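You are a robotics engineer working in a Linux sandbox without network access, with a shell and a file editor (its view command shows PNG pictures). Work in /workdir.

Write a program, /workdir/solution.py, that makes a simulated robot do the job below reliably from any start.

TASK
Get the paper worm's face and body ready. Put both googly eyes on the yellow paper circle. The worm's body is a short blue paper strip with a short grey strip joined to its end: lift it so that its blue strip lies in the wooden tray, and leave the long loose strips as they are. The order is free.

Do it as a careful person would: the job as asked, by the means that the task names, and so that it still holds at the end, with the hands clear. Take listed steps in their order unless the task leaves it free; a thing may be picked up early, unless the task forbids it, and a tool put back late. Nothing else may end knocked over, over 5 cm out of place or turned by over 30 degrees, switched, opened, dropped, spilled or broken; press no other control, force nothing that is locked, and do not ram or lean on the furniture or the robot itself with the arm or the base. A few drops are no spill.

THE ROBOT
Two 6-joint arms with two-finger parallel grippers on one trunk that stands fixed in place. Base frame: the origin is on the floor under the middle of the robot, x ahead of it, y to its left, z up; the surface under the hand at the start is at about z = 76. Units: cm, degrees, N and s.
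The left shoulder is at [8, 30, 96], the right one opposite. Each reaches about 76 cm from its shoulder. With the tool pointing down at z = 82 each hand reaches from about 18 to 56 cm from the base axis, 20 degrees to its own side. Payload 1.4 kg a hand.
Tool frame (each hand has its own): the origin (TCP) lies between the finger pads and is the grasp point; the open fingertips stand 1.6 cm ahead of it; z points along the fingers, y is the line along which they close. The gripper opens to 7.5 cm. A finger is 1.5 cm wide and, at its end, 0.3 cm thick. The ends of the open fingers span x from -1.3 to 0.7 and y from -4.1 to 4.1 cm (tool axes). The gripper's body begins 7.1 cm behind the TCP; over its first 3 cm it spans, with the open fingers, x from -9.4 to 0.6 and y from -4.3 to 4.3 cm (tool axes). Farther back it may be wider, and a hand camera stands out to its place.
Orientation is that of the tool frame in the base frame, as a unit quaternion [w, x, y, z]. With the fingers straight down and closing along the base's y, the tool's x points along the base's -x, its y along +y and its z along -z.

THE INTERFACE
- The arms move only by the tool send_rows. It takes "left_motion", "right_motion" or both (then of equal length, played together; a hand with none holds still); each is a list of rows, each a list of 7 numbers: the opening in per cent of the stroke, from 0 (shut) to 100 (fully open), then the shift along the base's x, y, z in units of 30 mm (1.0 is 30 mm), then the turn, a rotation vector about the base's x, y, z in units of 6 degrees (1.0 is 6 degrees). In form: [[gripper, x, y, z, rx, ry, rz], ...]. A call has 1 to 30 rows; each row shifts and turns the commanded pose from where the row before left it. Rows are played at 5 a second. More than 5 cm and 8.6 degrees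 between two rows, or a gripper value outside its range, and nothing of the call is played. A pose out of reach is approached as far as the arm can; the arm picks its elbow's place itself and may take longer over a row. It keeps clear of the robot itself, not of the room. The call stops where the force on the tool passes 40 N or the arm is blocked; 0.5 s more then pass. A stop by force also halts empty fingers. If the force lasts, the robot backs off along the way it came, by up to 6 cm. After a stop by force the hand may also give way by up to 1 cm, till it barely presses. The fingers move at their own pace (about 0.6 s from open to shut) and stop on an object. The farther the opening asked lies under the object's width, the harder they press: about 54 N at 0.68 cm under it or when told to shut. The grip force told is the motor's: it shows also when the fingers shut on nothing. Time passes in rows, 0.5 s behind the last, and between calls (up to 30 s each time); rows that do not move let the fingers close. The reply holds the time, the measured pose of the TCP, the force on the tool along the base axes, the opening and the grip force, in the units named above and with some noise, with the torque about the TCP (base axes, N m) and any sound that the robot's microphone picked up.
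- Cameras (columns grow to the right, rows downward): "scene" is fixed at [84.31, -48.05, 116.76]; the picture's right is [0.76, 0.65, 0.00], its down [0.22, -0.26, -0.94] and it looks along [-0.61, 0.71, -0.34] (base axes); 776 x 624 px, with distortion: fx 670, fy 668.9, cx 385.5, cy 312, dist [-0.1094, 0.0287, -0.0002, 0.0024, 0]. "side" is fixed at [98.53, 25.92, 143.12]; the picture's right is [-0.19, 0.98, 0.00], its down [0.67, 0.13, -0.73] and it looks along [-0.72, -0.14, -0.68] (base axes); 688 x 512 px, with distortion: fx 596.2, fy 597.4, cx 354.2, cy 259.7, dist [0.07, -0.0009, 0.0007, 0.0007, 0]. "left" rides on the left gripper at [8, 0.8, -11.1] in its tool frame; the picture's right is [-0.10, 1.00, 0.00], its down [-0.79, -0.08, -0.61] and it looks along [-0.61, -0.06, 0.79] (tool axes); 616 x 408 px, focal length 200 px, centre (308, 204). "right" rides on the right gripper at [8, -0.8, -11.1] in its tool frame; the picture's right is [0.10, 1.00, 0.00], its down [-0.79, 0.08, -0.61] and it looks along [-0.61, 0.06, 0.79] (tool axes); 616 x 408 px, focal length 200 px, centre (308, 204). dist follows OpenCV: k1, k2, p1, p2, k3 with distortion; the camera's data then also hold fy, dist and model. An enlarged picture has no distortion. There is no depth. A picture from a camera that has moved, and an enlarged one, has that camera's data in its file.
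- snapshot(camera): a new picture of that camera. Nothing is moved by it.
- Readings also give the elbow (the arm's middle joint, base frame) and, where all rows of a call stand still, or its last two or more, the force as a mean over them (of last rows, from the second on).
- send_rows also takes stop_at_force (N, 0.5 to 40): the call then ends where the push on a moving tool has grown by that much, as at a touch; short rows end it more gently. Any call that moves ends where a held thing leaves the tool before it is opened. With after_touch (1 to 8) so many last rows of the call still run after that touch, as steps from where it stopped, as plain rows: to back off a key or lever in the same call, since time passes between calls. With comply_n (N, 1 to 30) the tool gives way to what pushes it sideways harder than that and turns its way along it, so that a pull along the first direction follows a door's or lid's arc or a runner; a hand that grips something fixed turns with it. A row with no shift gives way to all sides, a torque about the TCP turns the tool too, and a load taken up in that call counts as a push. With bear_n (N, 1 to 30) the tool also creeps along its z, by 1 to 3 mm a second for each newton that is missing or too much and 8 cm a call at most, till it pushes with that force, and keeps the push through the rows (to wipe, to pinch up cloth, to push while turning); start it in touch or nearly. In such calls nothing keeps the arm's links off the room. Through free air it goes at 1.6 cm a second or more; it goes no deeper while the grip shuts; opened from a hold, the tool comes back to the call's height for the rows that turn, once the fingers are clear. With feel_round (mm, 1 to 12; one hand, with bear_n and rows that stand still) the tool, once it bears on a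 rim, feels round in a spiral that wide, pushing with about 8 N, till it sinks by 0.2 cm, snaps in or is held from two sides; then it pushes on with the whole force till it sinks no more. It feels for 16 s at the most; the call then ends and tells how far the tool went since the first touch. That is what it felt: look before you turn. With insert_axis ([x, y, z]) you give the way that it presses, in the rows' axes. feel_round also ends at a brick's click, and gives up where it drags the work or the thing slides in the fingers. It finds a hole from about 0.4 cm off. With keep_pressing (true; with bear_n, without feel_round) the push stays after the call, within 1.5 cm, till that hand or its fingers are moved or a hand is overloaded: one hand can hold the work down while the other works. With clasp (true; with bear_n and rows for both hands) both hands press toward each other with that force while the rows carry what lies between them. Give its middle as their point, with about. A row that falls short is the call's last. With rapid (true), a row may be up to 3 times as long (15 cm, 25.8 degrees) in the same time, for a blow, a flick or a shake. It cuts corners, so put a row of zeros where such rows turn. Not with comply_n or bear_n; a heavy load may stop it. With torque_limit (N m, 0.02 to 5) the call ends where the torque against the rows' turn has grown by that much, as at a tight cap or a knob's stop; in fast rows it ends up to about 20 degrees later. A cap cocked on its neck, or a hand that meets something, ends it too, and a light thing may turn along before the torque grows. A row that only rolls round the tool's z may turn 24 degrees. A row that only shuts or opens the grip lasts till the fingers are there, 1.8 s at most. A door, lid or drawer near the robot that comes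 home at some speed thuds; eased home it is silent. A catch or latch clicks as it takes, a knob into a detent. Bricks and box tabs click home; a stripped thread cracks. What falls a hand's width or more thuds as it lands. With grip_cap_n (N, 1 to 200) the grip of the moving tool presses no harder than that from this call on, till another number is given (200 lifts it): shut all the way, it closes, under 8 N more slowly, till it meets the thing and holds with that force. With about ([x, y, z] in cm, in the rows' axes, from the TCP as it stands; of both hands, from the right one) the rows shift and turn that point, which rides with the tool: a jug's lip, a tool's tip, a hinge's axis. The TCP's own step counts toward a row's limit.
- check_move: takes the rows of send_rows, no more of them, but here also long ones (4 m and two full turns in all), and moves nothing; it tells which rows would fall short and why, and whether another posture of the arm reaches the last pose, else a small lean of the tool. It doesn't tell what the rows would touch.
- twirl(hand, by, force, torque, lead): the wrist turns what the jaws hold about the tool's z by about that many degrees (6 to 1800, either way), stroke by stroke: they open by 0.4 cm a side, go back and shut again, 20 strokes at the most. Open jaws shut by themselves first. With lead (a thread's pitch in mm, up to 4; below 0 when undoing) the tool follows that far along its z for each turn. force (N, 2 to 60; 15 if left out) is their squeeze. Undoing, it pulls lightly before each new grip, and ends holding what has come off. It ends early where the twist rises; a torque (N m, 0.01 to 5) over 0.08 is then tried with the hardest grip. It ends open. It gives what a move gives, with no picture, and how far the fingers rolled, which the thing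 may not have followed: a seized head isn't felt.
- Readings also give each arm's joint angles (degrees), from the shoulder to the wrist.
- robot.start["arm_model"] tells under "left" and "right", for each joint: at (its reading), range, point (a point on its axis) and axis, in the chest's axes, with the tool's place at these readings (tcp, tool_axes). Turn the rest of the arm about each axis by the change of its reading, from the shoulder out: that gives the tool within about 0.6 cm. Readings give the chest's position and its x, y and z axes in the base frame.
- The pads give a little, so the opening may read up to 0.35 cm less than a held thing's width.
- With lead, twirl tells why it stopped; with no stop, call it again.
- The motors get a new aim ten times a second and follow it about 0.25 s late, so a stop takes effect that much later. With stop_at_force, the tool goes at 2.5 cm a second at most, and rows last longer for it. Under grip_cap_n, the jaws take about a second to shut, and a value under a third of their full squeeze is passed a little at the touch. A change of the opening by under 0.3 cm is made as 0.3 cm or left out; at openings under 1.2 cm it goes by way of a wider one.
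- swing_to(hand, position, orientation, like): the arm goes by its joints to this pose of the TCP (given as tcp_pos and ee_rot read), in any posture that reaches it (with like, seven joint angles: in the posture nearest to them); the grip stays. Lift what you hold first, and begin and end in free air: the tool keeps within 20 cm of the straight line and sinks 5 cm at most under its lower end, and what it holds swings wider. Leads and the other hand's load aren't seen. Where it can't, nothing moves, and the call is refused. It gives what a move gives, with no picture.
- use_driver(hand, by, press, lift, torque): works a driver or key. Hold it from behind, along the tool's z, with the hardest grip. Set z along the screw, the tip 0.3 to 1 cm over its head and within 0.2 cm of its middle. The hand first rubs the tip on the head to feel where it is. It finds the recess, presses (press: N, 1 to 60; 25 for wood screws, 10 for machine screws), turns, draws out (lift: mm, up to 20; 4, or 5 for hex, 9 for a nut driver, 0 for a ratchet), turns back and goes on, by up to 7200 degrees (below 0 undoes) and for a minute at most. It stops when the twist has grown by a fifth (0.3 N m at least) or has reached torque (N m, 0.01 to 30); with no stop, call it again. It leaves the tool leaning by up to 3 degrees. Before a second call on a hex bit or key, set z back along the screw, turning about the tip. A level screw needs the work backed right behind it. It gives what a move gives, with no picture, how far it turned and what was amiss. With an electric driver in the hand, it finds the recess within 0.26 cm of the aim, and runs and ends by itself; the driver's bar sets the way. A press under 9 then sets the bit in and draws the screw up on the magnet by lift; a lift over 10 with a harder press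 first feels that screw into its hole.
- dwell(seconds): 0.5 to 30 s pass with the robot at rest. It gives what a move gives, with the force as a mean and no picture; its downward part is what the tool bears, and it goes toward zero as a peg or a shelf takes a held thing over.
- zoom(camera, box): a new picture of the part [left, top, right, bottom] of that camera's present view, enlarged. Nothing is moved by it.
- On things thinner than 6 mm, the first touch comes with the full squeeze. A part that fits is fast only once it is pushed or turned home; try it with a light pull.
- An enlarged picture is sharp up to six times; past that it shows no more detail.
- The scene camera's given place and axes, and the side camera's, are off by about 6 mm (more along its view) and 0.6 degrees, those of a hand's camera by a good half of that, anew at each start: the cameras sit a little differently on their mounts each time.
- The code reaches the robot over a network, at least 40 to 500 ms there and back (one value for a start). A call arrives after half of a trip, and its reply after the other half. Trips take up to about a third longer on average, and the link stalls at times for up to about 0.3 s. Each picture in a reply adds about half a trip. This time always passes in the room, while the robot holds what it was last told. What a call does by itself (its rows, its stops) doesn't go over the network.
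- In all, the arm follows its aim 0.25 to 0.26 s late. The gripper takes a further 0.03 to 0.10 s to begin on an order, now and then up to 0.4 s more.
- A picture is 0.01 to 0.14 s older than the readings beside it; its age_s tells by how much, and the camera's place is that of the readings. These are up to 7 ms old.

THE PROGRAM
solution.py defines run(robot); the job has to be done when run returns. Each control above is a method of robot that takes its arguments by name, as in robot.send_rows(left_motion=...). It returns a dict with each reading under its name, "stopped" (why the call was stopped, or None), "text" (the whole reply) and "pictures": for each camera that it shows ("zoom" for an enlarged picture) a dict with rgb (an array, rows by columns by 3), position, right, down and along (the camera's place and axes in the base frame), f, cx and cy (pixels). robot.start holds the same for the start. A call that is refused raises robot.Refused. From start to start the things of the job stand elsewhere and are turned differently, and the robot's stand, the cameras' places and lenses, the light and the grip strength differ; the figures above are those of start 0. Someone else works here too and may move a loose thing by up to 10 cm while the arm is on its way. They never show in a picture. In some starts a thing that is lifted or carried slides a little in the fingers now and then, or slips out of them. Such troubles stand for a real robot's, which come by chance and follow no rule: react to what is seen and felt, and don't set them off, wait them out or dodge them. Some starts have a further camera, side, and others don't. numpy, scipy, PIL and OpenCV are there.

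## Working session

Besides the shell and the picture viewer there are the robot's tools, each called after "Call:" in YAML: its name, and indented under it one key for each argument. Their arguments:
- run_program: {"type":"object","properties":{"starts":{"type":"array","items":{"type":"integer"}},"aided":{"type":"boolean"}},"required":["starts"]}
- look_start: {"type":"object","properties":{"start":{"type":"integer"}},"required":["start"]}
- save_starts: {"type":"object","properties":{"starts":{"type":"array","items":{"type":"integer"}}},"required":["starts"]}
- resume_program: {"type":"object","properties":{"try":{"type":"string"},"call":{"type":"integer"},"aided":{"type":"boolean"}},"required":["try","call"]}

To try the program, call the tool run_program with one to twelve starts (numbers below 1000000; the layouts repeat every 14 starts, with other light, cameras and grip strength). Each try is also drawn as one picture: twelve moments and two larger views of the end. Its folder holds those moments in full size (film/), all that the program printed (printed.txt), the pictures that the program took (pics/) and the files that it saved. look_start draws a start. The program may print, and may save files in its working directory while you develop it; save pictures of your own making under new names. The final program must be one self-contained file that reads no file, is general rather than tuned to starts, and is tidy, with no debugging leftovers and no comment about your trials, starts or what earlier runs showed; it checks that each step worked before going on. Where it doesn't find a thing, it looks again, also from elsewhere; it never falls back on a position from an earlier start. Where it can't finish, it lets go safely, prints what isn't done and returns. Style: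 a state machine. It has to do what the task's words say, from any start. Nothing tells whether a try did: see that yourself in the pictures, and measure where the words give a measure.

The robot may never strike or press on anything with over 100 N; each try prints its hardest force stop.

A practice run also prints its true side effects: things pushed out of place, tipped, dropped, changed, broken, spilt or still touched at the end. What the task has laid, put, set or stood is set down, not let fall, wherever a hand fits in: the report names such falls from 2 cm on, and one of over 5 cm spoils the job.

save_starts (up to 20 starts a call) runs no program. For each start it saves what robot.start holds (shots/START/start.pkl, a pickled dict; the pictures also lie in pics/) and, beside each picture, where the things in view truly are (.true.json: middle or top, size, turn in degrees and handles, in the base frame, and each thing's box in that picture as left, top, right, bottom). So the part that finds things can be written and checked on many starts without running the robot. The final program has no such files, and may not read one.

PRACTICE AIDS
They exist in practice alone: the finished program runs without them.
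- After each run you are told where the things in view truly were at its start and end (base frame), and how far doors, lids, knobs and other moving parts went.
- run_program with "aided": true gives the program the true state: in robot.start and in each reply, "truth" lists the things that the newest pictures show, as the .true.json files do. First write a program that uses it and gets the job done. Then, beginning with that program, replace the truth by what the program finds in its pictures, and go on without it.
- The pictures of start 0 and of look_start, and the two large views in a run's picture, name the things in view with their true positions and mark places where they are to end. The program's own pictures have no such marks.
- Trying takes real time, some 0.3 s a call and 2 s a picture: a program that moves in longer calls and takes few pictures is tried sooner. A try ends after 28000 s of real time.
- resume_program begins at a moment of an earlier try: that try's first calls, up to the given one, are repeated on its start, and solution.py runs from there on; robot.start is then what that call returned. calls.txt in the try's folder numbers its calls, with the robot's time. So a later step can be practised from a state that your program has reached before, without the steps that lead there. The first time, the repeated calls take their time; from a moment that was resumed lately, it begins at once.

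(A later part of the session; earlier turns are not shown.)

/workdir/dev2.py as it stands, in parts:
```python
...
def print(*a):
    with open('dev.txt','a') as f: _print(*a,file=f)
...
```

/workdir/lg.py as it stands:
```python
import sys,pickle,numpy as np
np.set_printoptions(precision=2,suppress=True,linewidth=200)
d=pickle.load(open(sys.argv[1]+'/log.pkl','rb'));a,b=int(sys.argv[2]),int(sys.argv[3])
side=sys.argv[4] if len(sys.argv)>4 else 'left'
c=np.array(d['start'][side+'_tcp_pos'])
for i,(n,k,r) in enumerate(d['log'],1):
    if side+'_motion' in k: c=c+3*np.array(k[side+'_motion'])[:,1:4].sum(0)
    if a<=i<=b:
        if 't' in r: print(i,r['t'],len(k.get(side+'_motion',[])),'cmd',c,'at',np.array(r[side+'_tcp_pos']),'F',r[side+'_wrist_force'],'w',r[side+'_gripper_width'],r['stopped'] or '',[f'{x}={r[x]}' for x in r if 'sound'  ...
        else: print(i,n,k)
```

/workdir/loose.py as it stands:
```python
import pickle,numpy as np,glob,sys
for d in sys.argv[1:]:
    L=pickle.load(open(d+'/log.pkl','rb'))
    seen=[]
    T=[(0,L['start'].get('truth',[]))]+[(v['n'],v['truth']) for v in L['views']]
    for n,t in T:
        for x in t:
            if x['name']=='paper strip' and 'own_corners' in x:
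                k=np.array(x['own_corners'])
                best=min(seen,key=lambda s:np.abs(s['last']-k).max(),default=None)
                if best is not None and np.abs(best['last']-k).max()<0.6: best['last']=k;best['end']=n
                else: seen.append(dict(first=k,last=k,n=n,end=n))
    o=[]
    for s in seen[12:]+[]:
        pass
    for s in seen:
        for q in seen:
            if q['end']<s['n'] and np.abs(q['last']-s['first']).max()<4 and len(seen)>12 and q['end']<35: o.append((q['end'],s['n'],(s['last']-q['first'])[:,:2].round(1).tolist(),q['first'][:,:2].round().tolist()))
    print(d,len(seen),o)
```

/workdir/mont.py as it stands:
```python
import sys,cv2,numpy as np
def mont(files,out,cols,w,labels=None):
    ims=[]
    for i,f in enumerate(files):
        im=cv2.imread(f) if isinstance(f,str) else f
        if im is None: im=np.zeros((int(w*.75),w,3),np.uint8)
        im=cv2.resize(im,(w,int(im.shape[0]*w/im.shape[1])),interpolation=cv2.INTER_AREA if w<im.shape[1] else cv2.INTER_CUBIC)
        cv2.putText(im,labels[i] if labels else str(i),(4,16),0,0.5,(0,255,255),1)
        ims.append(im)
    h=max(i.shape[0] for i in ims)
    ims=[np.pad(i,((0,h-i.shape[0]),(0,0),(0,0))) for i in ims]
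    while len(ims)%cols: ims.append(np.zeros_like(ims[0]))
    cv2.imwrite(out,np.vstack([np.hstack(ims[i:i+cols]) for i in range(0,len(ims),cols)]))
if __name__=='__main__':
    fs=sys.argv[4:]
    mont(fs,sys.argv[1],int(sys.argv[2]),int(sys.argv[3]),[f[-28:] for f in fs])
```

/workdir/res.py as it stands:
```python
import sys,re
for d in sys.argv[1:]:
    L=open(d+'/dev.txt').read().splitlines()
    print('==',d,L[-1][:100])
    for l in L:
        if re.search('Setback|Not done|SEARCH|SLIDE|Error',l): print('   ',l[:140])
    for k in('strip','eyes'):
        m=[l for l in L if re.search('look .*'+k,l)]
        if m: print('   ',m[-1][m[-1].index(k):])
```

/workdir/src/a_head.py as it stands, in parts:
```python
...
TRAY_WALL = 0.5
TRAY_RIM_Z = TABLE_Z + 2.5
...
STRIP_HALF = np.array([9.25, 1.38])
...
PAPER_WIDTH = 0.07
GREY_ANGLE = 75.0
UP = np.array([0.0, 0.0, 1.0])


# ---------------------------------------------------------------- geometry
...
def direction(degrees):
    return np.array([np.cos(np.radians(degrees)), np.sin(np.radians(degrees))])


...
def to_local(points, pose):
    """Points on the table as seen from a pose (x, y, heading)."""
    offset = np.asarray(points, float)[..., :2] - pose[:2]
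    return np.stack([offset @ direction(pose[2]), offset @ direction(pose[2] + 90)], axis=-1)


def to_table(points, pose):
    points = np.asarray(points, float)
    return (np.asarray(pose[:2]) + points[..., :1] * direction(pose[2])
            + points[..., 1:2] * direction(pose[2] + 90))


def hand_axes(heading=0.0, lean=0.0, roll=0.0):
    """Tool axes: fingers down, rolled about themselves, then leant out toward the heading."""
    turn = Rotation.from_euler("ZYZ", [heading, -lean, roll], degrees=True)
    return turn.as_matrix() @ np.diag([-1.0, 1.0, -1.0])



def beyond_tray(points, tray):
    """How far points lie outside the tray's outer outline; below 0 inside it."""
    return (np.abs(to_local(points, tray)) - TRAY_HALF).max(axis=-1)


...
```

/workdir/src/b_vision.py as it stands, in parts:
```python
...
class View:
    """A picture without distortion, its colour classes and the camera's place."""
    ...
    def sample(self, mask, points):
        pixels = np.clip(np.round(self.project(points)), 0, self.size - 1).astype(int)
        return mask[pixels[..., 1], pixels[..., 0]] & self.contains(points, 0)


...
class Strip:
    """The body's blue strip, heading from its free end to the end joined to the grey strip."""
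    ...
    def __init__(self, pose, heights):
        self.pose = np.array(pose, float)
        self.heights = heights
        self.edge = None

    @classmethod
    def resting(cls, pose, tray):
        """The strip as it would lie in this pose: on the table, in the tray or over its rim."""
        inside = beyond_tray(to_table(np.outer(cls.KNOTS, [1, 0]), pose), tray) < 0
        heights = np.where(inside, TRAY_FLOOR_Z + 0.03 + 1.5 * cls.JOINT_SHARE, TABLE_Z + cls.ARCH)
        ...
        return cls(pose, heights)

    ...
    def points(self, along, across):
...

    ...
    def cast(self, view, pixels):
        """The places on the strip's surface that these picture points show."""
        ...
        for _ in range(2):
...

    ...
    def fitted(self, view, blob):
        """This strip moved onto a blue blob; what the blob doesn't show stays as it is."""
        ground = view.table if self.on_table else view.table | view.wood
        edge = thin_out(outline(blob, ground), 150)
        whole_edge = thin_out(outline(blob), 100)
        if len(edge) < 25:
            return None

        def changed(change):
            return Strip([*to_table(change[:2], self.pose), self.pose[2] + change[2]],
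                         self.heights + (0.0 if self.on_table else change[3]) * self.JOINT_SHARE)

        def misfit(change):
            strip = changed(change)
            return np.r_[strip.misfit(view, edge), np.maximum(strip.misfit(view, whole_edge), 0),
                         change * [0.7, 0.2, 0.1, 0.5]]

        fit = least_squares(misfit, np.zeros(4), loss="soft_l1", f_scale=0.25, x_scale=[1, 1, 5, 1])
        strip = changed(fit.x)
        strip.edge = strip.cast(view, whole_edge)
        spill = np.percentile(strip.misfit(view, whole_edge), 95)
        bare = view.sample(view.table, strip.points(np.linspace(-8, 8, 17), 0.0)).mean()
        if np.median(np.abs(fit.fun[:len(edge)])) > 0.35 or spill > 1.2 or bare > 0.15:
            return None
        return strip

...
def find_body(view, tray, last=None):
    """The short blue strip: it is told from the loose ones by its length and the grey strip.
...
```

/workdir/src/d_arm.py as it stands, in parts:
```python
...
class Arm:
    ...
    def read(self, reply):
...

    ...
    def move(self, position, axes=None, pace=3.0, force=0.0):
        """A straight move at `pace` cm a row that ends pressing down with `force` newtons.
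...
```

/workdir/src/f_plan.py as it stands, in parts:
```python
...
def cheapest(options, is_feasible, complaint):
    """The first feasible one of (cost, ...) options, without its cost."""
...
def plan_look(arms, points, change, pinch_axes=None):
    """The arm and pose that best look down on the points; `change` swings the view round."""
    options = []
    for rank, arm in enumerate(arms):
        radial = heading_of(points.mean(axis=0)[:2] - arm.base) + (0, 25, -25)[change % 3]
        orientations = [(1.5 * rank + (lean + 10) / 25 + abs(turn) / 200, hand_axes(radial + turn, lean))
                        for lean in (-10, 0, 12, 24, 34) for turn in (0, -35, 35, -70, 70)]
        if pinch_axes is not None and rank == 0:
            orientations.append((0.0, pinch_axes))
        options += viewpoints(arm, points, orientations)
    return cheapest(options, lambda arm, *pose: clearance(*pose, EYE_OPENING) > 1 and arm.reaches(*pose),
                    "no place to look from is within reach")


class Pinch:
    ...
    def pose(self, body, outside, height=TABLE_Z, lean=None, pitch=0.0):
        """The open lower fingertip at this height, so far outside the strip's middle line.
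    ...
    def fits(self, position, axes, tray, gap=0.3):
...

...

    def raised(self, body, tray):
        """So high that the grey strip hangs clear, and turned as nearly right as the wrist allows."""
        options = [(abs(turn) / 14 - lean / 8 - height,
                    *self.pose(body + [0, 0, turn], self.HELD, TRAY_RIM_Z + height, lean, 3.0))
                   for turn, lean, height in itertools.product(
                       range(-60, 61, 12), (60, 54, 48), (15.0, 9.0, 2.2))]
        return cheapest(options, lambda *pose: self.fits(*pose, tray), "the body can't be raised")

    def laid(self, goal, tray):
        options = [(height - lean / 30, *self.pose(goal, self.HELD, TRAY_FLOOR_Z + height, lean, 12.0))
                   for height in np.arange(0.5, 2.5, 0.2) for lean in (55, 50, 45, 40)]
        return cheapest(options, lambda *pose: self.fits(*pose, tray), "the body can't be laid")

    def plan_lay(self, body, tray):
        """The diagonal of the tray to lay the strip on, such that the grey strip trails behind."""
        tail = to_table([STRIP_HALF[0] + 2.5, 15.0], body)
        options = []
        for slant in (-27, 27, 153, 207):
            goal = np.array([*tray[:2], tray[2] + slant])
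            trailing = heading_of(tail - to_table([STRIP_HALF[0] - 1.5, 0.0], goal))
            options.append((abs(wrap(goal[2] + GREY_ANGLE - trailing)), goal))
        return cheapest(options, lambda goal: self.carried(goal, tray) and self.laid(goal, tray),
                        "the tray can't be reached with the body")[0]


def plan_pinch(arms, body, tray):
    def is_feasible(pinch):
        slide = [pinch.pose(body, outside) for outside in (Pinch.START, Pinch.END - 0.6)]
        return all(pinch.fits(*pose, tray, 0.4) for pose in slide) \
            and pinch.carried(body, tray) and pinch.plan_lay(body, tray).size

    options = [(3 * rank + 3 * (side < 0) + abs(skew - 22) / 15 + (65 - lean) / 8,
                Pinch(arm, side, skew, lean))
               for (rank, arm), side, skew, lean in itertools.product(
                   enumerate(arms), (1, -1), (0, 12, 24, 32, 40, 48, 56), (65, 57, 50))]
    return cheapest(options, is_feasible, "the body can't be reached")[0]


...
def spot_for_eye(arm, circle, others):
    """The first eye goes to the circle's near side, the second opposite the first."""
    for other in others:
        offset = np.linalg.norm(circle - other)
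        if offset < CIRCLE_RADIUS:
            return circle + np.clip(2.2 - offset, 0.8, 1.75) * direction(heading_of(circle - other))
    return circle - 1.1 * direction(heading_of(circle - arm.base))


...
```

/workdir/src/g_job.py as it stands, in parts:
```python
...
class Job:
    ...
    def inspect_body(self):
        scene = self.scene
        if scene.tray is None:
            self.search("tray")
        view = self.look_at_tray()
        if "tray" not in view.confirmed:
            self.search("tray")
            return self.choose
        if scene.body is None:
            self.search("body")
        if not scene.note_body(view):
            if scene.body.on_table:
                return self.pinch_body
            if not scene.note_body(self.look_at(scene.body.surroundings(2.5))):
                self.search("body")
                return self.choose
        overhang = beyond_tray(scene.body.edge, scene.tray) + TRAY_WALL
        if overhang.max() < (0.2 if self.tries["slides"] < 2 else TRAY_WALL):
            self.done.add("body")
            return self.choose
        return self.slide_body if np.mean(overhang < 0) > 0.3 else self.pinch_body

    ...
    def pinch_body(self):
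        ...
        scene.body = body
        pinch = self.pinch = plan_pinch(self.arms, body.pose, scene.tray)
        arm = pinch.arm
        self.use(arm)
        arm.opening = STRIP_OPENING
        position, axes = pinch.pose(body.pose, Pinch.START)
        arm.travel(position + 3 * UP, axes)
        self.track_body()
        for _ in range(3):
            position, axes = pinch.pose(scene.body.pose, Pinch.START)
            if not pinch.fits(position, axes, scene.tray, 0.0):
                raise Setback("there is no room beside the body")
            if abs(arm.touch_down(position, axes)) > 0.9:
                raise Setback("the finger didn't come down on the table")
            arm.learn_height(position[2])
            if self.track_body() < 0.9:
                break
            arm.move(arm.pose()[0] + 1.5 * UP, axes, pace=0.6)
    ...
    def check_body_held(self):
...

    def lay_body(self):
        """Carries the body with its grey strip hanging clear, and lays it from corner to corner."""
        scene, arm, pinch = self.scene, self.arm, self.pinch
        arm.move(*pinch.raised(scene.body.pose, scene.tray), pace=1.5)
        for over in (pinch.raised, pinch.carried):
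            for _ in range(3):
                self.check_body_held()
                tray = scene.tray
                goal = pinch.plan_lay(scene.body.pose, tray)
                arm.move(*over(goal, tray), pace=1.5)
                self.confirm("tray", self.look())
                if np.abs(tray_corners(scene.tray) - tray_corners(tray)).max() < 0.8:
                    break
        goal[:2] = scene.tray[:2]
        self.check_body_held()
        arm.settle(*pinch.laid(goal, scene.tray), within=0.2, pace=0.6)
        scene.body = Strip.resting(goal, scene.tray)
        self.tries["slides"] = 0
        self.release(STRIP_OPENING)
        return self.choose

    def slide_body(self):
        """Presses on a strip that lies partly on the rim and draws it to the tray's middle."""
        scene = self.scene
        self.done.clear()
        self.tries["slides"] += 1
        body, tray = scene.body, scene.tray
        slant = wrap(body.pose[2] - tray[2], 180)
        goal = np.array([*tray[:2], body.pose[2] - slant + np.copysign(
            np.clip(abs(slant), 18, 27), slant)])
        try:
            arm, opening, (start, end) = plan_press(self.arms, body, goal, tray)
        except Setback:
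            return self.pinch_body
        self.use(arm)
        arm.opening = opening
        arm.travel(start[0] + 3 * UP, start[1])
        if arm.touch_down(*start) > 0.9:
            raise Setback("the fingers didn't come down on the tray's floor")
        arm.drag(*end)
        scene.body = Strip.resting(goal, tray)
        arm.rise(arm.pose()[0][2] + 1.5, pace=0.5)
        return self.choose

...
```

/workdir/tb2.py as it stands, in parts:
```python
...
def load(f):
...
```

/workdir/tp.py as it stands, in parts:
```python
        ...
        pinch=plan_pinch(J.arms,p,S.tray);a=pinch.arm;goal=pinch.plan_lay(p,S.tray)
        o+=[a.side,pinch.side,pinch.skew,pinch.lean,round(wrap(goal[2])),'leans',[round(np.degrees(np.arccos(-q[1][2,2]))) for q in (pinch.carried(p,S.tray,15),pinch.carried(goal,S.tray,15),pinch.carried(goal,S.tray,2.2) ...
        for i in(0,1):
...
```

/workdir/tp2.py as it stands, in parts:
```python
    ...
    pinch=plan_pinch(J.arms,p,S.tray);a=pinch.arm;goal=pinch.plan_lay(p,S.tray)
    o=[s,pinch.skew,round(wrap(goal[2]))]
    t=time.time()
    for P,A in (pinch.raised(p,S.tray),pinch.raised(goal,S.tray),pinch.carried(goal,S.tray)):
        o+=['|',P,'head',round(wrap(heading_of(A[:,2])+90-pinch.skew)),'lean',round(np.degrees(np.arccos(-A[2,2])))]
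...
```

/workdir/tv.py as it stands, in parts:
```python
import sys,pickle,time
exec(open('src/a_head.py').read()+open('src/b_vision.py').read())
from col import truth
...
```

```bash
cd /workdir && python res.py runs/021_* && python loose.py runs/021_*
```

```text
== runs/021_start1008 cpu 6 done {'body', 'eyes'} {'body': 3, 'slides': 0, 'eyes': 3}
    strip [[8.1, 6.1, 76.5], [-5.6, -1.3, 76.7], [-7.3, -5.3, 78.1], [9.2, 3.5, 76.6]] z77.2 0.96
    eyes [[-0.5, 1.1, 0.2], [0.8, -1.1, 0.2]] C err [0.88 0.51]
== runs/021_start1010 cpu 5 done {'eyes', 'body'} {'body': 3, 'slides': 0, 'eyes': 3}
    strip [[7.8, 5.5, 76.5], [-5.9, -1.8, 77.0], [-7.7, -5.7, 78.3], [8.8, 3.0, 76.6]] z77.3 0.97
    eyes [[-0.8, 0.6, 0.2], [0.8, -0.8, 0.2]] C err [ 0.18 -0.1 ]
== runs/021_start1011 cpu 6 done {'eyes', 'body'} {'body': 3, 'slides': 0, 'eyes': 3}
    strip [[7.9, 6.5, 76.5], [-5.2, -1.6, 76.9], [-6.8, -5.8, 78.3], [9.1, 4.1, 76.6]] z77.3 0.97
    eyes [[-0.6, 0.6, 0.2], [0.8, -1.0, 0.2]] C err [0.46 0.54]
== runs/021_start1013 cpu 5 done {'body', 'eyes'} {'body': 3, 'slides': 0, 'eyes': 3}
    strip [[8.7, -3.8, 76.5], [-5.0, 3.5, 76.7], [-9.2, 2.8, 78.3], [7.2, -6.1, 76.6]] z77.2 0.97
    eyes [[-0.7, 0.6, 0.2], [0.7, -0.5, 0.2]] C err [ 0.38 -0.09]
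== runs/021_start1015 cpu 7 done {'eyes', 'body'} {'body': 3, 'slides': 0, 'eyes': 3}
    strip [[-9.1, 3.0, 76.5], [5.0, -3.8, 76.6], [9.1, -2.9, 78.3], [-7.6, 5.4, 76.6]] z77.1 0.95
    eyes [[-1.2, -0.7, 0.2], [0.5, 0.5, 0.2]] C err [ 0.04 -0.51]
== runs/021_start1016 cpu 5 done {'body', 'eyes'} {'body': 3, 'slides': 0, 'eyes': 3}
    strip [[-9.4, 3.6, 76.5], [4.6, -3.0, 76.6], [8.8, -2.0, 78.1], [-8.1, 5.9, 76.6]] z77.1 0.95
    eyes [[-1.0, 0.6, 0.2], [0.8, -0.4, 0.2]] C err [ 0.43 -0.46]
== runs/021_start1017 cpu 6 done {'eyes', 'body'} {'body': 3, 'slides': 0, 'eyes': 3}
    strip [[-7.1, -6.2, 76.5], [6.1, 1.8, 77.0], [7.8, 5.9, 78.3], [-8.2, -3.8, 76.6]] z77.3 0.97
    eyes [[-0.8, 0.8, 0.2], [0.5, -0.3, 0.2]] C err [0.32 0.79]
== runs/021_start1018 cpu 6 done {'eyes', 'body'} {'body': 3, 'slides': 0, 'eyes': 3}
    strip [[9.2, -2.8, 76.5], [-5.1, 3.5, 76.6], [-9.2, 2.4, 78.3], [7.9, -5.2, 76.6]] z77.2 0.95
    eyes [[-0.6, 0.6, 0.2], [1.1, -0.9, 0.2]] C err [ 0.23 -0.46]
== runs/021_start1019 cpu 6 done {'body', 'eyes'} {'body': 3, 'slides': 0, 'eyes': 3}
    strip [[-9.4, 2.8, 76.5], [4.9, -2.9, 76.6], [9.1, -1.7, 78.2], [-8.2, 5.3, 76.6]] z77.1 0.95
    eyes [[1.0, -0.8, 0.2], [-0.9, 0.8, 0.2]] C err [ 0.39 -0.32]
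== runs/021_start1020 cpu 6 done {'body', 'eyes'} {'body': 3, 'slides': 0, 'eyes': 4, ('eyes', 'missed'): 1}
     76 122.7 SEARCH eyes
    strip [[6.2, 6.5, 76.5], [-6.6, -1.9, 76.9], [-8.1, -6.1, 78.2], [7.5, 4.1, 77.0]] z77.4 0.93
    eyes [[-0.8, 1.1, 0.2], [0.4, -0.5, 0.2]] C err [ 0.18 -0.1 ]
== runs/021_start1021 cpu 6 done {'body', 'eyes'} {'body': 3, 'slides': 0, 'eyes': 3}
    strip [[9.4, 0.4, 76.5], [-4.7, 5.2, 76.9], [-8.6, 2.8, 77.3], [8.8, -1.4, 78.5]] z78.0 0.8
    eyes [[-0.4, 1.1, 0.2], [0.7, -0.8, 0.2]] C err [ 0.63 -0.15]
runs/021_start1008 12 []
runs/021_start1010 12 []
runs/021_start1011 12 []
runs/021_start1013 12 []
runs/021_start1015 12 []
runs/021_start1016 12 []
runs/021_start1017 12 []
runs/021_start1018 12 []
runs/021_start1019 12 []
runs/021_start1020 12 []
runs/021_start1021 12 []
```

```bash
cd /workdir && sed -n '/LAY_BODY/,/INSPECT_FACE/p' runs/021_start1021/dev.txt | head -30 | cut -c1-200; ls runs/021_start1021/pics | grep png | tr '\n' ' '; echo; ls runs/021_start1020/pics | grep png | tr '\n' ' '; sed -n '/LAY_BODY/,/INSPECT_FACE/p' runs/021_start1020/dev.txt | head -30 | cut -c1-200
```

```text
 21  36.2 LAY_BODY
            lay left 1 24 65 goal [ 34.    21.47 290.85] slant -27
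 24  44.5   look left ['tray'] strip [[7.3, 0.7, 93.9], [-7.3, -1.6, 93.1], [-9.5, -5.6, 92.8], [7.5, -1.7, 95.3]] z94.6 0.85
            lay left 1 24 65 goal [ 34.05  21.5  290.83] slant -27
 26  48.4   look left ['tray'] strip [[6.4, -4.0, 81.5], [-7.1, 2.3, 80.0], [-11.4, 0.5, 80.1], [5.2, -5.7, 83.2]] z81.6 0.78
 29  54.1   opening 2.2 -> 2.16 0.1
 30  56.4 INSPECT_BODY
 33  62.1   look left ['tray'] strip [[9.4, 0.4, 76.5], [-4.7, 5.2, 76.9], [-8.6, 2.8, 77.3], [8.8, -1.4, 78.5]] z78.0 0.8
            body seen [ 31.55  19.69 -57.36] in tray [0.62 2.99] 165 joint z 75.1 over -0.18
 33  62.1 INSPECT_FACE
000_left.png 000_right.png 000_scene.png 000_side.png 004_left.png 007_left.png 011_left.png 018_left.png 027_side.png 031_left.png 033_left.png 043_left.png 046_left.png 047_side.png 050_left.png 055_left.png 061_left.png 076_left.png 077_side.png 082_left.png 089_left.png 094_left.png 108_left.png 111_left.png 114_zoom.png 
000_left.png 000_right.png 000_scene.png 000_side.png 004_left.png 007_left.png 011_left.png 015_left.png 022_side.png 027_left.png 029_left.png 038_left.png 041_left.png 042_side.png 046_left.png 050_left.png 055_left.png 065_left.png 066_side.png 070_left.png 077_left.png 082_left.png 094_left.png 095_side.png 099_left.png 101_left.png 103_zoom.png  18  30.5 LAY_BODY
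            lay left 1 24 65 goal [ 31.68  23.25 303.67] slant 27
 21  38.5   look left ['tray'] strip [[6.2, 6.0, 91.5], [-4.6, -3.4, 93.1], [-4.1, -8.0, 92.9], [7.8, 4.2, 92.9]] z93.9 0.84
            lay left 1 24 65 goal [ 31.64  23.25 303.87] slant 27
 23  41.7   look left ['tray'] strip [[8.0, 2.4, 78.1], [-5.7, -2.1, 80.0], [-7.2, -6.4, 80.1], [8.8, 0.2, 79.5]] z80.7 0.82
 26  48.6   opening 2.2 -> 2.16 0.0
 27  50.8 INSPECT_BODY
 30  55.4   look left ['circle', 'tray'] strip [[6.2, 6.5, 76.5], [-6.6, -1.9, 76.9], [-8.1, -6.1, 78.2], [7.5, 4.1, 77.0]] z77.4 0.93
            body seen [ 31.4   22.15 -50.65] in tray [-1.02  0.4 ] -147 joint z 78.3 over -0.42
 30  55.4 INSPECT_FACE
```

```bash
cd /workdir && python mont.py v/a.png 2 700 runs/021_start1021/pics/114_zoom.png runs/021_start1021/pics/043_left.png runs/021_start1020/pics/103_zoom.png runs/021_start1021/pics/033_left.png; python lg.py runs/021_start1021 21 31 left
```

```text
21 snapshot {'camera': 'side'}
22 39.5 12 cmd [58.63  8.78 97.94] at [58.63  8.74 96.79] F [1.3, -1.6, -2.2] w 0.17  
23 44.5 21 cmd [37.15 21.59 96.39] at [37.23 21.57 96.02] F [4.9, 1.1, 0.0] w 0.17  
24 snapshot {'camera': 'left'}
25 48.4 14 cmd [36.36 19.09 81.93] at [36.32 19.01 82.2 ] F [-4.2, 0.6, 1.2] w 0.17  
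26 snapshot {'camera': 'left'}
27 51.2 9 cmd [35.49 19.47 78.6 ] at [35.51 19.51 78.91] F [1.0, -0.1, 1.1] w 0.17  
28 52.2 2 cmd [36.08 19.32 79.29] at [35.79 19.38 79.05] F [4.1, -0.4, -2.2] w 0.17  
29 54.1 5 cmd [36.08 19.32 79.29] at [35.8  19.35 79.04] F [0.9, -0.3, -2.0] w 2.16  
30 56.4 8 cmd [37.01 21.27 80.34] at [37.08 21.06 80.59] F [-4.7, -1.1, 0.6] w 2.16  
31 57.7 3 cmd [37.43 21.26 85.34] at [37.16 21.18 84.85] F [0.4, -0.8, -1.8] w 3.36  
```

View /workdir/v/a.png

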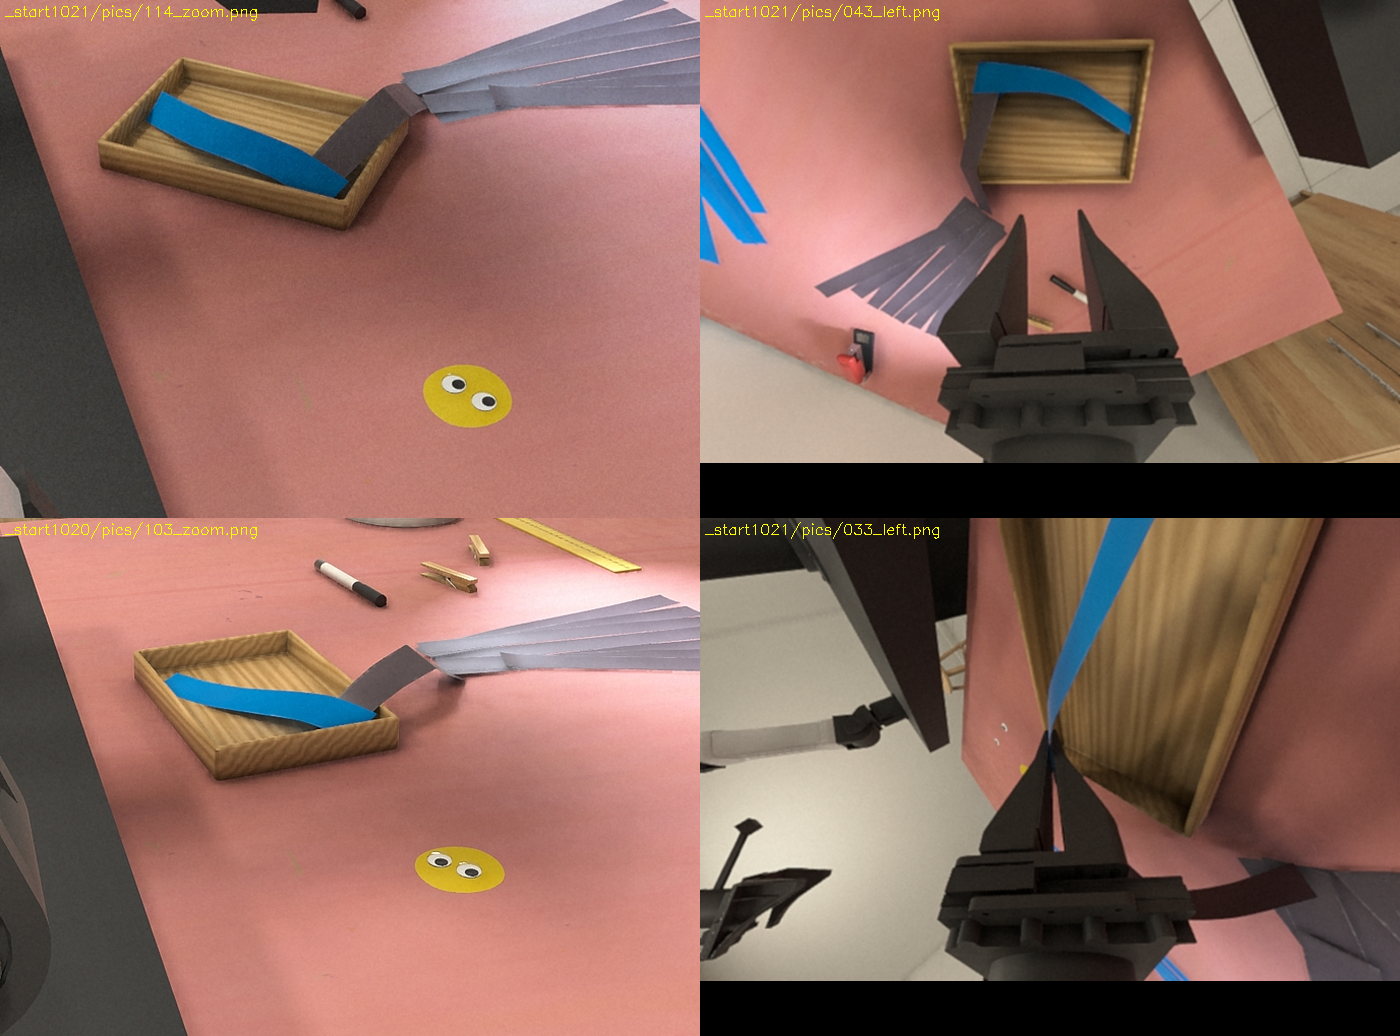

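```bash
cd /workdir && cat > cov.py <<'EOF'
import sys,pickle,glob
exec(''.join(open(f).read() for f in sorted(glob.glob('src/[a-g]_*.py'))))
np.set_printoptions(precision=1,suppress=True,linewidth=200)
for d in sys.argv[1:]:
    L=pickle.load(open(d+'/log.pkl','rb'));o=[]
    for v in L['views']:
        if v['task']!='body' or v['camera'] not in('left','right') or v['body'] is None or v['position'][2]<90: continue
        if beyond_tray(v['body'][:2],v['tray'])>0: continue
        p=dict(v['pic']);p['rgb']=cv2.imdecode(p['rgb'],1);V=View(p);V.position,V.axes=v['position'],v['axes']
        b=find_body(V,v['tray'],Strip.resting(v['body'],v['tray']))
        if b is None: o.append('none');continue
        t=[x for x in v['truth'] if x['name']=='folded paper strip' and 'centre' in x]
        t=min(t,key=lambda x:np.linalg.norm(np.array(x['centre'][:2])-v['tray'][:2])) if t else {'lies_open':-1}
        cov=V.sample(V.blue,b.points(np.linspace(-8.5,8.5,35)[:,None],np.linspace(-1.2,1.2,9))).mean()
        m=(np.abs(to_local(b.edge,b.pose))-STRIP_HALF).max(axis=1)
        o.append('%s cov %.2f mis %.2f jz %.1f over %.2f open %.2f'%(v['camera'][0],cov,np.percentile(abs(m),85),b.heights[-1],beyond_tray(b.edge,v['tray']).max()+.5,t['lies_open']))
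    print(d[5:],' | '.join(o))
EOF
python cov.py runs/021_* runs/019_* runs/018_*
```

```text
021_start1008 l cov 0.98 mis 0.23 jz 78.4 over -0.53 open 0.96 | l cov 0.99 mis 0.20 jz 78.4 over -0.50 open 0.96
021_start1010 l cov 0.97 mis 0.24 jz 78.6 over -0.88 open 0.97 | l cov 0.99 mis 0.28 jz 78.8 over -0.96 open 0.97
021_start1011 l cov 0.97 mis 0.22 jz 78.5 over -0.42 open 0.97 | l cov 1.00 mis 0.25 jz 78.9 over -0.41 open 0.97
021_start1013 l cov 0.96 mis 0.26 jz 78.4 over -0.65 open 0.97 | l cov 0.96 mis 0.28 jz 78.4 over -0.72 open 0.97
021_start1015 l cov 0.95 mis 0.23 jz 77.8 over -0.38 open 0.95 | r cov 0.95 mis 0.28 jz 78.2 over -0.58 open 0.95
021_start1016 l cov 0.97 mis 0.28 jz 78.1 over -0.63 open 0.95 | l cov 0.98 mis 0.25 jz 78.2 over -0.61 open 0.95
021_start1017 l cov 0.97 mis 0.24 jz 78.5 over -0.55 open 0.97 | l cov 0.98 mis 0.25 jz 78.7 over -0.51 open 0.97
021_start1018 l cov 0.95 mis 0.23 jz 77.7 over -0.25 open 0.95 | l cov 0.95 mis 0.21 jz 77.8 over -0.26 open 0.95
021_start1019 l cov 0.95 mis 0.21 jz 77.8 over -0.26 open 0.95 | l cov 0.95 mis 0.23 jz 77.9 over -0.25 open 0.95
021_start1020 l cov 0.97 mis 0.22 jz 78.3 over -0.42 open 0.93 | l cov 0.98 mis 0.23 jz 78.4 over -0.38 open 0.93
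021_start1021 l cov 0.72 mis 0.87 jz 75.1 over -0.18 open 0.80 | l cov 0.72 mis 0.92 jz 75.0 over -0.10 open 0.80
019_start28 l cov 0.98 mis 0.25 jz 78.6 over -0.65 open 0.96 | r cov 0.98 mis 0.42 jz 78.6 over 0.08 open 0.96
019_start29 l cov 0.96 mis 0.20 jz 78.2 over -0.29 open 0.96 | l cov 0.96 mis 0.21 jz 78.3 over -0.39 open 0.96
019_start30 l cov 0.99 mis 0.27 jz 78.6 over -0.62 open 0.96 | l cov 0.99 mis 0.25 jz 78.7 over -0.54 open 0.96
019_start31 l cov 0.99 mis 0.26 jz 78.5 over -0.46 open 0.97 | l cov 0.98 mis 0.28 jz 78.6 over -0.40 open 0.97
019_start32 l cov 0.95 mis 0.23 jz 77.8 over -0.20 open 0.95 | l cov 0.94 mis 0.25 jz 77.9 over -0.15 open 0.95
019_start33 l cov 0.95 mis 0.24 jz 78.4 over -0.58 open 0.97 | l cov 0.96 mis 0.26 jz 78.4 over -0.63 open 0.97
019_start34 l cov 0.95 mis 0.22 jz 77.5 over -0.46 open 0.96 | r cov 1.00 mis 0.47 jz 78.7 over 0.09 open 0.96
019_start35 l cov 0.97 mis 0.22 jz 77.9 over -0.34 open 0.96 | r cov 0.96 mis 0.25 jz 78.2 over -0.47 open 0.96
019_start36 l cov 0.90 mis 0.34 jz 81.8 over 3.85 open 0.95 | l cov 1.00 mis 0.23 jz 78.9 over -0.26 open 0.95 | l cov 0.99 mis 0.23 jz 78.9 over -0.21 open 0.95
019_start37 l cov 0.98 mis 0.25 jz 78.7 over -0.53 open 0.96 | l cov 0.99 mis 0.23 jz 79.0 over -0.60 open 0.96
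019_start38 l cov 0.96 mis 0.22 jz 77.8 over -0.16 open 0.96 | l cov 0.95 mis 0.20 jz 77.8 over -0.35 open 0.96
019_start39 l cov 0.96 mis 0.21 jz 78.1 over -0.29 open 0.96 | l cov 0.97 mis 0.23 jz 78.2 over -0.15 open 0.96
018_start19 l cov 0.96 mis 0.25 jz 78.2 over -0.42 open 0.97 | l cov 0.96 mis 0.26 jz 78.1 over -0.39 open 0.97
018_start20 l cov 0.95 mis 0.22 jz 77.9 over -0.40 open 0.96 | r cov 1.00 mis 0.52 jz 78.7 over 0.30 open 0.96 | l cov 0.96 mis 0.20 jz 77.8 over -0.42 open 0.95
018_start22 l cov 0.89 mis 0.30 jz 82.1 over 3.73 open 0.95 | l cov 1.00 mis 0.20 jz 78.8 over -0.29 open 0.95 | l cov 0.99 mis 0.22 jz 78.8 over -0.24 open 0.95
018_start24 l cov 0.97 mis 0.21 jz 77.6 over -0.30 open 0.96 | l cov 0.97 mis 0.23 jz 77.7 over -0.30 open 0.96
018_start26 l cov 0.97 mis 0.22 jz 78.6 over -0.71 open 0.97 | l cov 0.97 mis 0.22 jz 78.7 over -0.63 open 0.97
018_start7 l cov 0.94 mis 0.23 jz 77.8 over -0.51 open 0.97 | r cov 0.97 mis 0.24 jz 78.3 over -0.71 open 0.97
```

```bash
cd /workdir && python - <<'EOF'
p='src/a_head.py'
s=open(p).read()
s=s.replace("GREY_ANGLE = 75.0\n","GREY_ANGLE = 75.0\nGREY_END = np.array([11.8, 15.3])\nGREY_END_HANGING = np.array([7.9, 8.6])\n")
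s=s.replace("@ np.diag([-1.0, 1.0, -1.0])\n\n\n\n","@ np.diag([-1.0, 1.0, -1.0])\n\n\n")
open(p,'w').write(s)

p='src/b_vision.py'
s=open(p).read()
s=s.replace("        self.edge = None\n","        self.edge = None\n        self.flat = True\n")
s=s.replace("        strip.edge = strip.cast(view, whole_edge)\n","""        strip.edge = strip.cast(view, whole_edge)
        face = strip.points(np.linspace(-8.5, 8.5, 35)[:, None], np.linspace(-1.2, 1.2, 9))
        strip.flat = view.sample(view.blue, face).mean() > 0.86
""")
open(p,'w').write(s)

p='src/f_plan.py'
s=open(p).read()
old=s[s.index("    def raised(self, body, tray):"):s.index("    def laid(self, goal, tray):")]
new='''    def raised(self, body, tray):
        """So high that the grey strip hangs clear, with its end over the place where it lies."""
        options = []
        for turn, lean, height in itertools.product(range(-60, 61, 12), (60, 54, 48), (15, 9, 2.2)):
            heading = body[2] + turn
            place = to_table(-GREY_END_HANGING, [*to_table(GREY_END, body), heading])
            options.append((abs(turn) / 14 - lean / 8 - height,
                            *self.pose([*place, heading], self.HELD, TRAY_RIM_Z + height, lean, 3.0)))
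        return cheapest(options, lambda *pose: self.fits(*pose, tray), "the body can't be raised")

'''
s=s.replace(old,new)
s=s.replace("tail = to_table([STRIP_HALF[0] + 2.5, 15.0], body)","tail = to_table(GREY_END, body)")
s=s.replace("def plan_pinch(arms, body, tray):",'''def pushes_grey_strip(body, goal):
    """Whether a low carry would shove the grey strip's end into the loose strips."""
    shift = to_table(GREY_END, goal) - to_table(GREY_END, body)
    return shift @ direction(body[2] + GREY_ANGLE) > 4.0


def plan_pinch(arms, body, tray):''')
s=s.replace("np.clip(2.2 - offset, 0.8, 1.75)","np.clip(2.4 - offset, 0.9, 1.65)").replace("circle - 1.1 * direction","circle - 1.2 * direction")
s=s.replace("(1.5 * rank + (lean + 10) / 25","(0.8 * rank + (lean + 10) / 25")
open(p,'w').write(s)

p='src/g_job.py'
s=open(p).read()
old=s[s.index("    def lay_body(self):"):s.index("            for _ in range(3):\n                self.check_body_held()")]
new='''    def lay_body(self):
        """Carries the body over the tray and sets it down from corner to corner."""
        scene, arm, pinch = self.scene, self.arm, self.pinch
        body, stages = scene.body.pose, [pinch.carried]
        if pushes_grey_strip(body, pinch.plan_lay(body, scene.tray)):
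            arm.move(*pinch.raised(body, scene.tray), pace=1.5)
            stages.insert(0, pinch.raised)
        for over in stages:
'''
s=s.replace(old,new)
s=s.replace("goal = pinch.plan_lay(scene.body.pose, tray)","goal = pinch.plan_lay(body, tray)")
s=s.replace('''        if overhang.max() < (0.2 if self.tries["slides"] < 2 else TRAY_WALL):
''','''        well_laid = overhang.max() < 0.2 and scene.body.flat
        if well_laid or (self.tries["slides"] >= 2 and overhang.max() < TRAY_WALL):
''')
s=s.replace('"""Presses on a strip that lies partly on the rim and draws it to the tray\'s middle."""','"""Presses on a strip that leans on a wall or the rim, and draws it to the tray\'s middle."""')
open(p,'w').write(s)
EOF
sed -i 's/(pinch.carried(p,S.tray,15),pinch.carried(goal,S.tray,15),pinch.carried(goal,S.tray,2.2),/(pinch.carried(goal,S.tray),/' tp.py
sed -i 's/o=\[s,pinch.skew,round(wrap(goal\[2\]))\]/o=[s,pinch.skew,round(wrap(goal[2])),pushes_grey_strip(p,goal),round((to_table(GREY_END, goal) - to_table(GREY_END, p))@direction(p[2]+75),1)]/' tp2.py
python tp2.py; python tp.py | cut -c1-220
```

```text
0 24 -66 False -8.8 | [72. 20. 95.] head 33 lean 61 | [45. 18. 96.] head -28 lean 55 | [36. 24. 83.] head -63 lean 43 0.1s
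1 24 -30 False -4.0 | [63. 21. 95.] head 10 lean 61 | [48. 21. 95.] head -17 lean 61 | [40. 19. 83.] head -29 lean 61 0.0s
2 24 -61 False -16.7 | [64. 25. 95.] head 10 lean 61 | [40. 16. 95.] head -36 lean 61 | [32. 20. 83.] head -59 lean 55 0.1s
3 24 -60 False -16.4 | [66. 25. 95.] head 22 lean 61 | [42. 15. 95.] head -22 lean 61 | [33. 19. 83.] head -57 lean 49 0.1s
4 40 -12 False -3.3 | [76. 25. 89.] head 21 lean 62 | [55. 26. 95.] head -11 lean 62 | [50. 20. 83.] head -11 lean 62 0.2s
5 24 -37 False -9.4 | [66. 30. 95.] head 21 lean 61 | [48. 24. 95.] head -12 lean 61 | [40. 25. 83.] head -36 lean 61 0.1s
6 40 -25 False 1.9 | [75. 20. 95.] head 22 lean 62 | [58. 26. 95.] head -12 lean 62 | [51. 23. 83.] head -24 lean 62 0.0s
7 40 40 True 6.8 | [75. 14. 95.] head 21 lean 62 | [46. 24. 95.] head 41 lean 62 | [47. 17. 83.] head 41 lean 62 0.0s
8 24 -18 True 8.3 | [73. 30. 95.] head 34 lean 61 | [54. 41. 95.] head 8 lean 61 | [46. 37. 83.] head -15 lean 49 0.1s
9 24 -57 False -17.3 | [59. 36. 95.] head 9 lean 61 | [45. 22. 95.] head -19 lean 61 | [36. 27. 83.] head -55 lean 49 0.1s
10 24 68 True 9.4 | [64. 25. 95.] head 8 lean 61 | [33. 41. 95.] head 70 lean 61 | [38. 35. 83.] head 70 lean 55 0.0s
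11 40 -52 False -13.5 | [78. 25. 89.] head 36 lean 62 | [60. 16. 95.] head -15 lean 62 | [50. 19. 83.] head -50 lean 44 0.3s
12 24 -56 False -8.0 | [63. 21. 95.] head 11 lean 61 | [43. 19. 95.] head -31 lean 61 | [35. 22. 83.] head -54 lean 55 0.1s
13 24 -70 False -8.9 | [63. 16. 95.] head 10 lean 61 | [44. 13. 95.] head -32 lean 61 | [36. 19. 83.] head -67 lean 49 0.1s
0 left 1 24 65 -66 leans [43, 46] h 0.7 slant 27 0.1s | left 0 3.4 -40 6.9 0.3s | left 0 3.4 -100 10.0 0.3s | left 4.5 0.2s | l 101 12 | l 87 34 | l 87 12 0.7s
1 left 1 24 65 -30 leans [61, 51] h 0.5 slant -27 0.0s | left 0 3.4 -60 3.6 0.2s | left 0 3.4 -50 2.4 0.2s | left 4.5 0.2s | l 94 10 | l 85 24 | l 86 0 0.4s
2 left 1 24 65 -61 leans [55, 46] h 0.7 slant 27 0.0s | left 0 3.4 -40 1.5 0.2s | left 0 3.4 -50 3.1 0.2s | left 4.5 0.2s | l 98 0 | l 87 24 | l 89 10 0.5s
3 left 1 24 65 -60 leans [49, 46] h 0.7 slant 27 0.1s | left 0 3.4 -40 1.3 0.2s | left 0 3.4 -50 3.1 0.2s | left 4.5 0.2s | l 98 0 | l 87 24 | l 89 10 0.5s
4 left 1 40 65 -12 leans [62, 53] h 0.5 slant -27 0.1s | left 0 3.4 0 6.0 0.3s | left 0 3.4 -60 1.3 0.3s | left 4.5 0.2s | l 102 24 | l 93 34 | l 86 0 1.0s
5 left 1 24 65 -37 leans [61, 51] h 0.5 slant -27 0.0s | left 0 3.4 -40 2.0 0.2s | left 0 3.4 -50 3.0 0.2s | left 4.5 0.2s | l 106 12 | l 85 24 | l 86 10 0.5s
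6 left 1 40 65 -25 leans [62, 53] h 0.5 slant -27 0.1s | right 0 3.4 40 12.1 0.8s | left 0 3.4 -40 8.6 0.4s | left 4.5 0.2s | l 98 12 | l 93 34 | l 87 12 1.1s
7 left 1 40 65 40 leans [62, 53] h 0.5 slant -27 0.1s | right 0 3.4 40 2.1 0.8s | right 0 3.4 30 6.2 1.0s | left 4.5 0.2s | l 98 12 | l 93 34 | r 86 10 1.1s
8 left 1 24 65 -18 leans [49, 51] h 0.5 slant -27 0.0s | left 0 3.4 -40 7.3 0.2s | left 0 3.4 -30 6.6 0.2s | left 4.5 0.2s | l 102 24 | l 89 34 | l 86 10 0.8s
9 left 1 24 65 -57 leans [49, 46] h 0.7 slant 27 0.1s | left 0 2.4 -80 0.6 0.5s | left 0 3.4 -80 1.4 0.2s | left 4.5 0.2s | l 103 12 | l 85 12 | l 86 10 0.4s
10 left 1 24 65 68 leans [55, 51] h 0.5 slant -27 0.1s | left 0 3.4 -40 2.1 0.2s | left 0 3.4 -50 3.0 0.2s | left 4.5 0.2s | l 101 12 | l 90 24 | l 89 10 0.6s
11 left 1 40 65 -52 leans [44, 48] h 0.9 slant 27 0.1s | left 0 3.4 -40 0.9 0.3s | left 0 3.4 0 5.4 0.7s | left 4.5 0.2s | l 98 12 | l 93 34 | l 86 0 1.0s
12 left 1 24 65 -56 leans [55, 46] h 0.7 slant 27 0.0s | left 0 3.4 -60 3.8 0.2s | left 0 3.4 -50 2.6 0.2s | left 4.5 0.2s | l 101 0 | l 85 24 | l 86 0 0.4s
13 left 1 24 65 -70 leans [49, 51] h 0.5 slant -27 0.1s | left 0 3.4 -110 3.3 0.3s | left 0 3.4 -60 3.6 0.2s | left 4.5 0.3s | l 94 10 | l 85 24 | l 84 12 0.5s
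```

```bash
cd /workdir && python - <<'EOF'
p='src/f_plan.py'
s=open(p).read()
old=s[s.index("    def raised(self, body, tray):"):s.index("    def laid(self, goal, tray):")]
new='''    def raised(self, body, tray):
        """So high that the grey strip hangs clear; turned about its end if the wrist needs that."""
        options = []
        for turn, lean, height in itertools.product(range(-60, 61, 12), (60, 54, 48), (15, 9, 2.2)):
            heading = body[2] + turn
            place = to_table(-GREY_END_HANGING, [*to_table(GREY_END_HANGING, body), heading])
            options.append((abs(turn) / 14 - lean / 8 - height,
                            *self.pose([*place, heading], self.HELD, TRAY_RIM_Z + height, lean, 3.0)))
        return cheapest(options, lambda *pose: self.fits(*pose, tray), "the body can't be raised")

    def hovering(self, goal, tray):
        """Raised, with the grey strip's end hanging over the place where it is to lie."""
        return self.raised([*to_table(GREY_END - GREY_END_HANGING, goal), goal[2]], tray)

'''
s=s.replace(old,new)
open(p,'w').write(s)
p='src/g_job.py'
s=open(p).read()
s=s.replace("stages.insert(0, pinch.raised)","stages.insert(0, pinch.hovering)")
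open(p,'w').write(s)
EOF
sed -i 's/pinch.raised(goal,S.tray)/pinch.hovering(goal,S.tray)/' tp2.py; python tp2.py | grep True
cat src/*.py dev2.py > solution.py
```

```text
7 40 40 True 6.8 | [70.  7. 95.] head 9 lean 62 | [46. 24. 95.] head 41 lean 62 | [47. 17. 83.] head 41 lean 62 0.0s
8 24 -18 True 8.3 | [68. 23. 95.] head 22 lean 61 | [54. 41. 95.] head 8 lean 61 | [46. 37. 83.] head -15 lean 49 0.1s
10 24 68 True 9.4 | [61. 18. 95.] head 8 lean 61 | [33. 41. 95.] head 70 lean 61 | [38. 35. 83.] head 70 lean 55 0.0s
```

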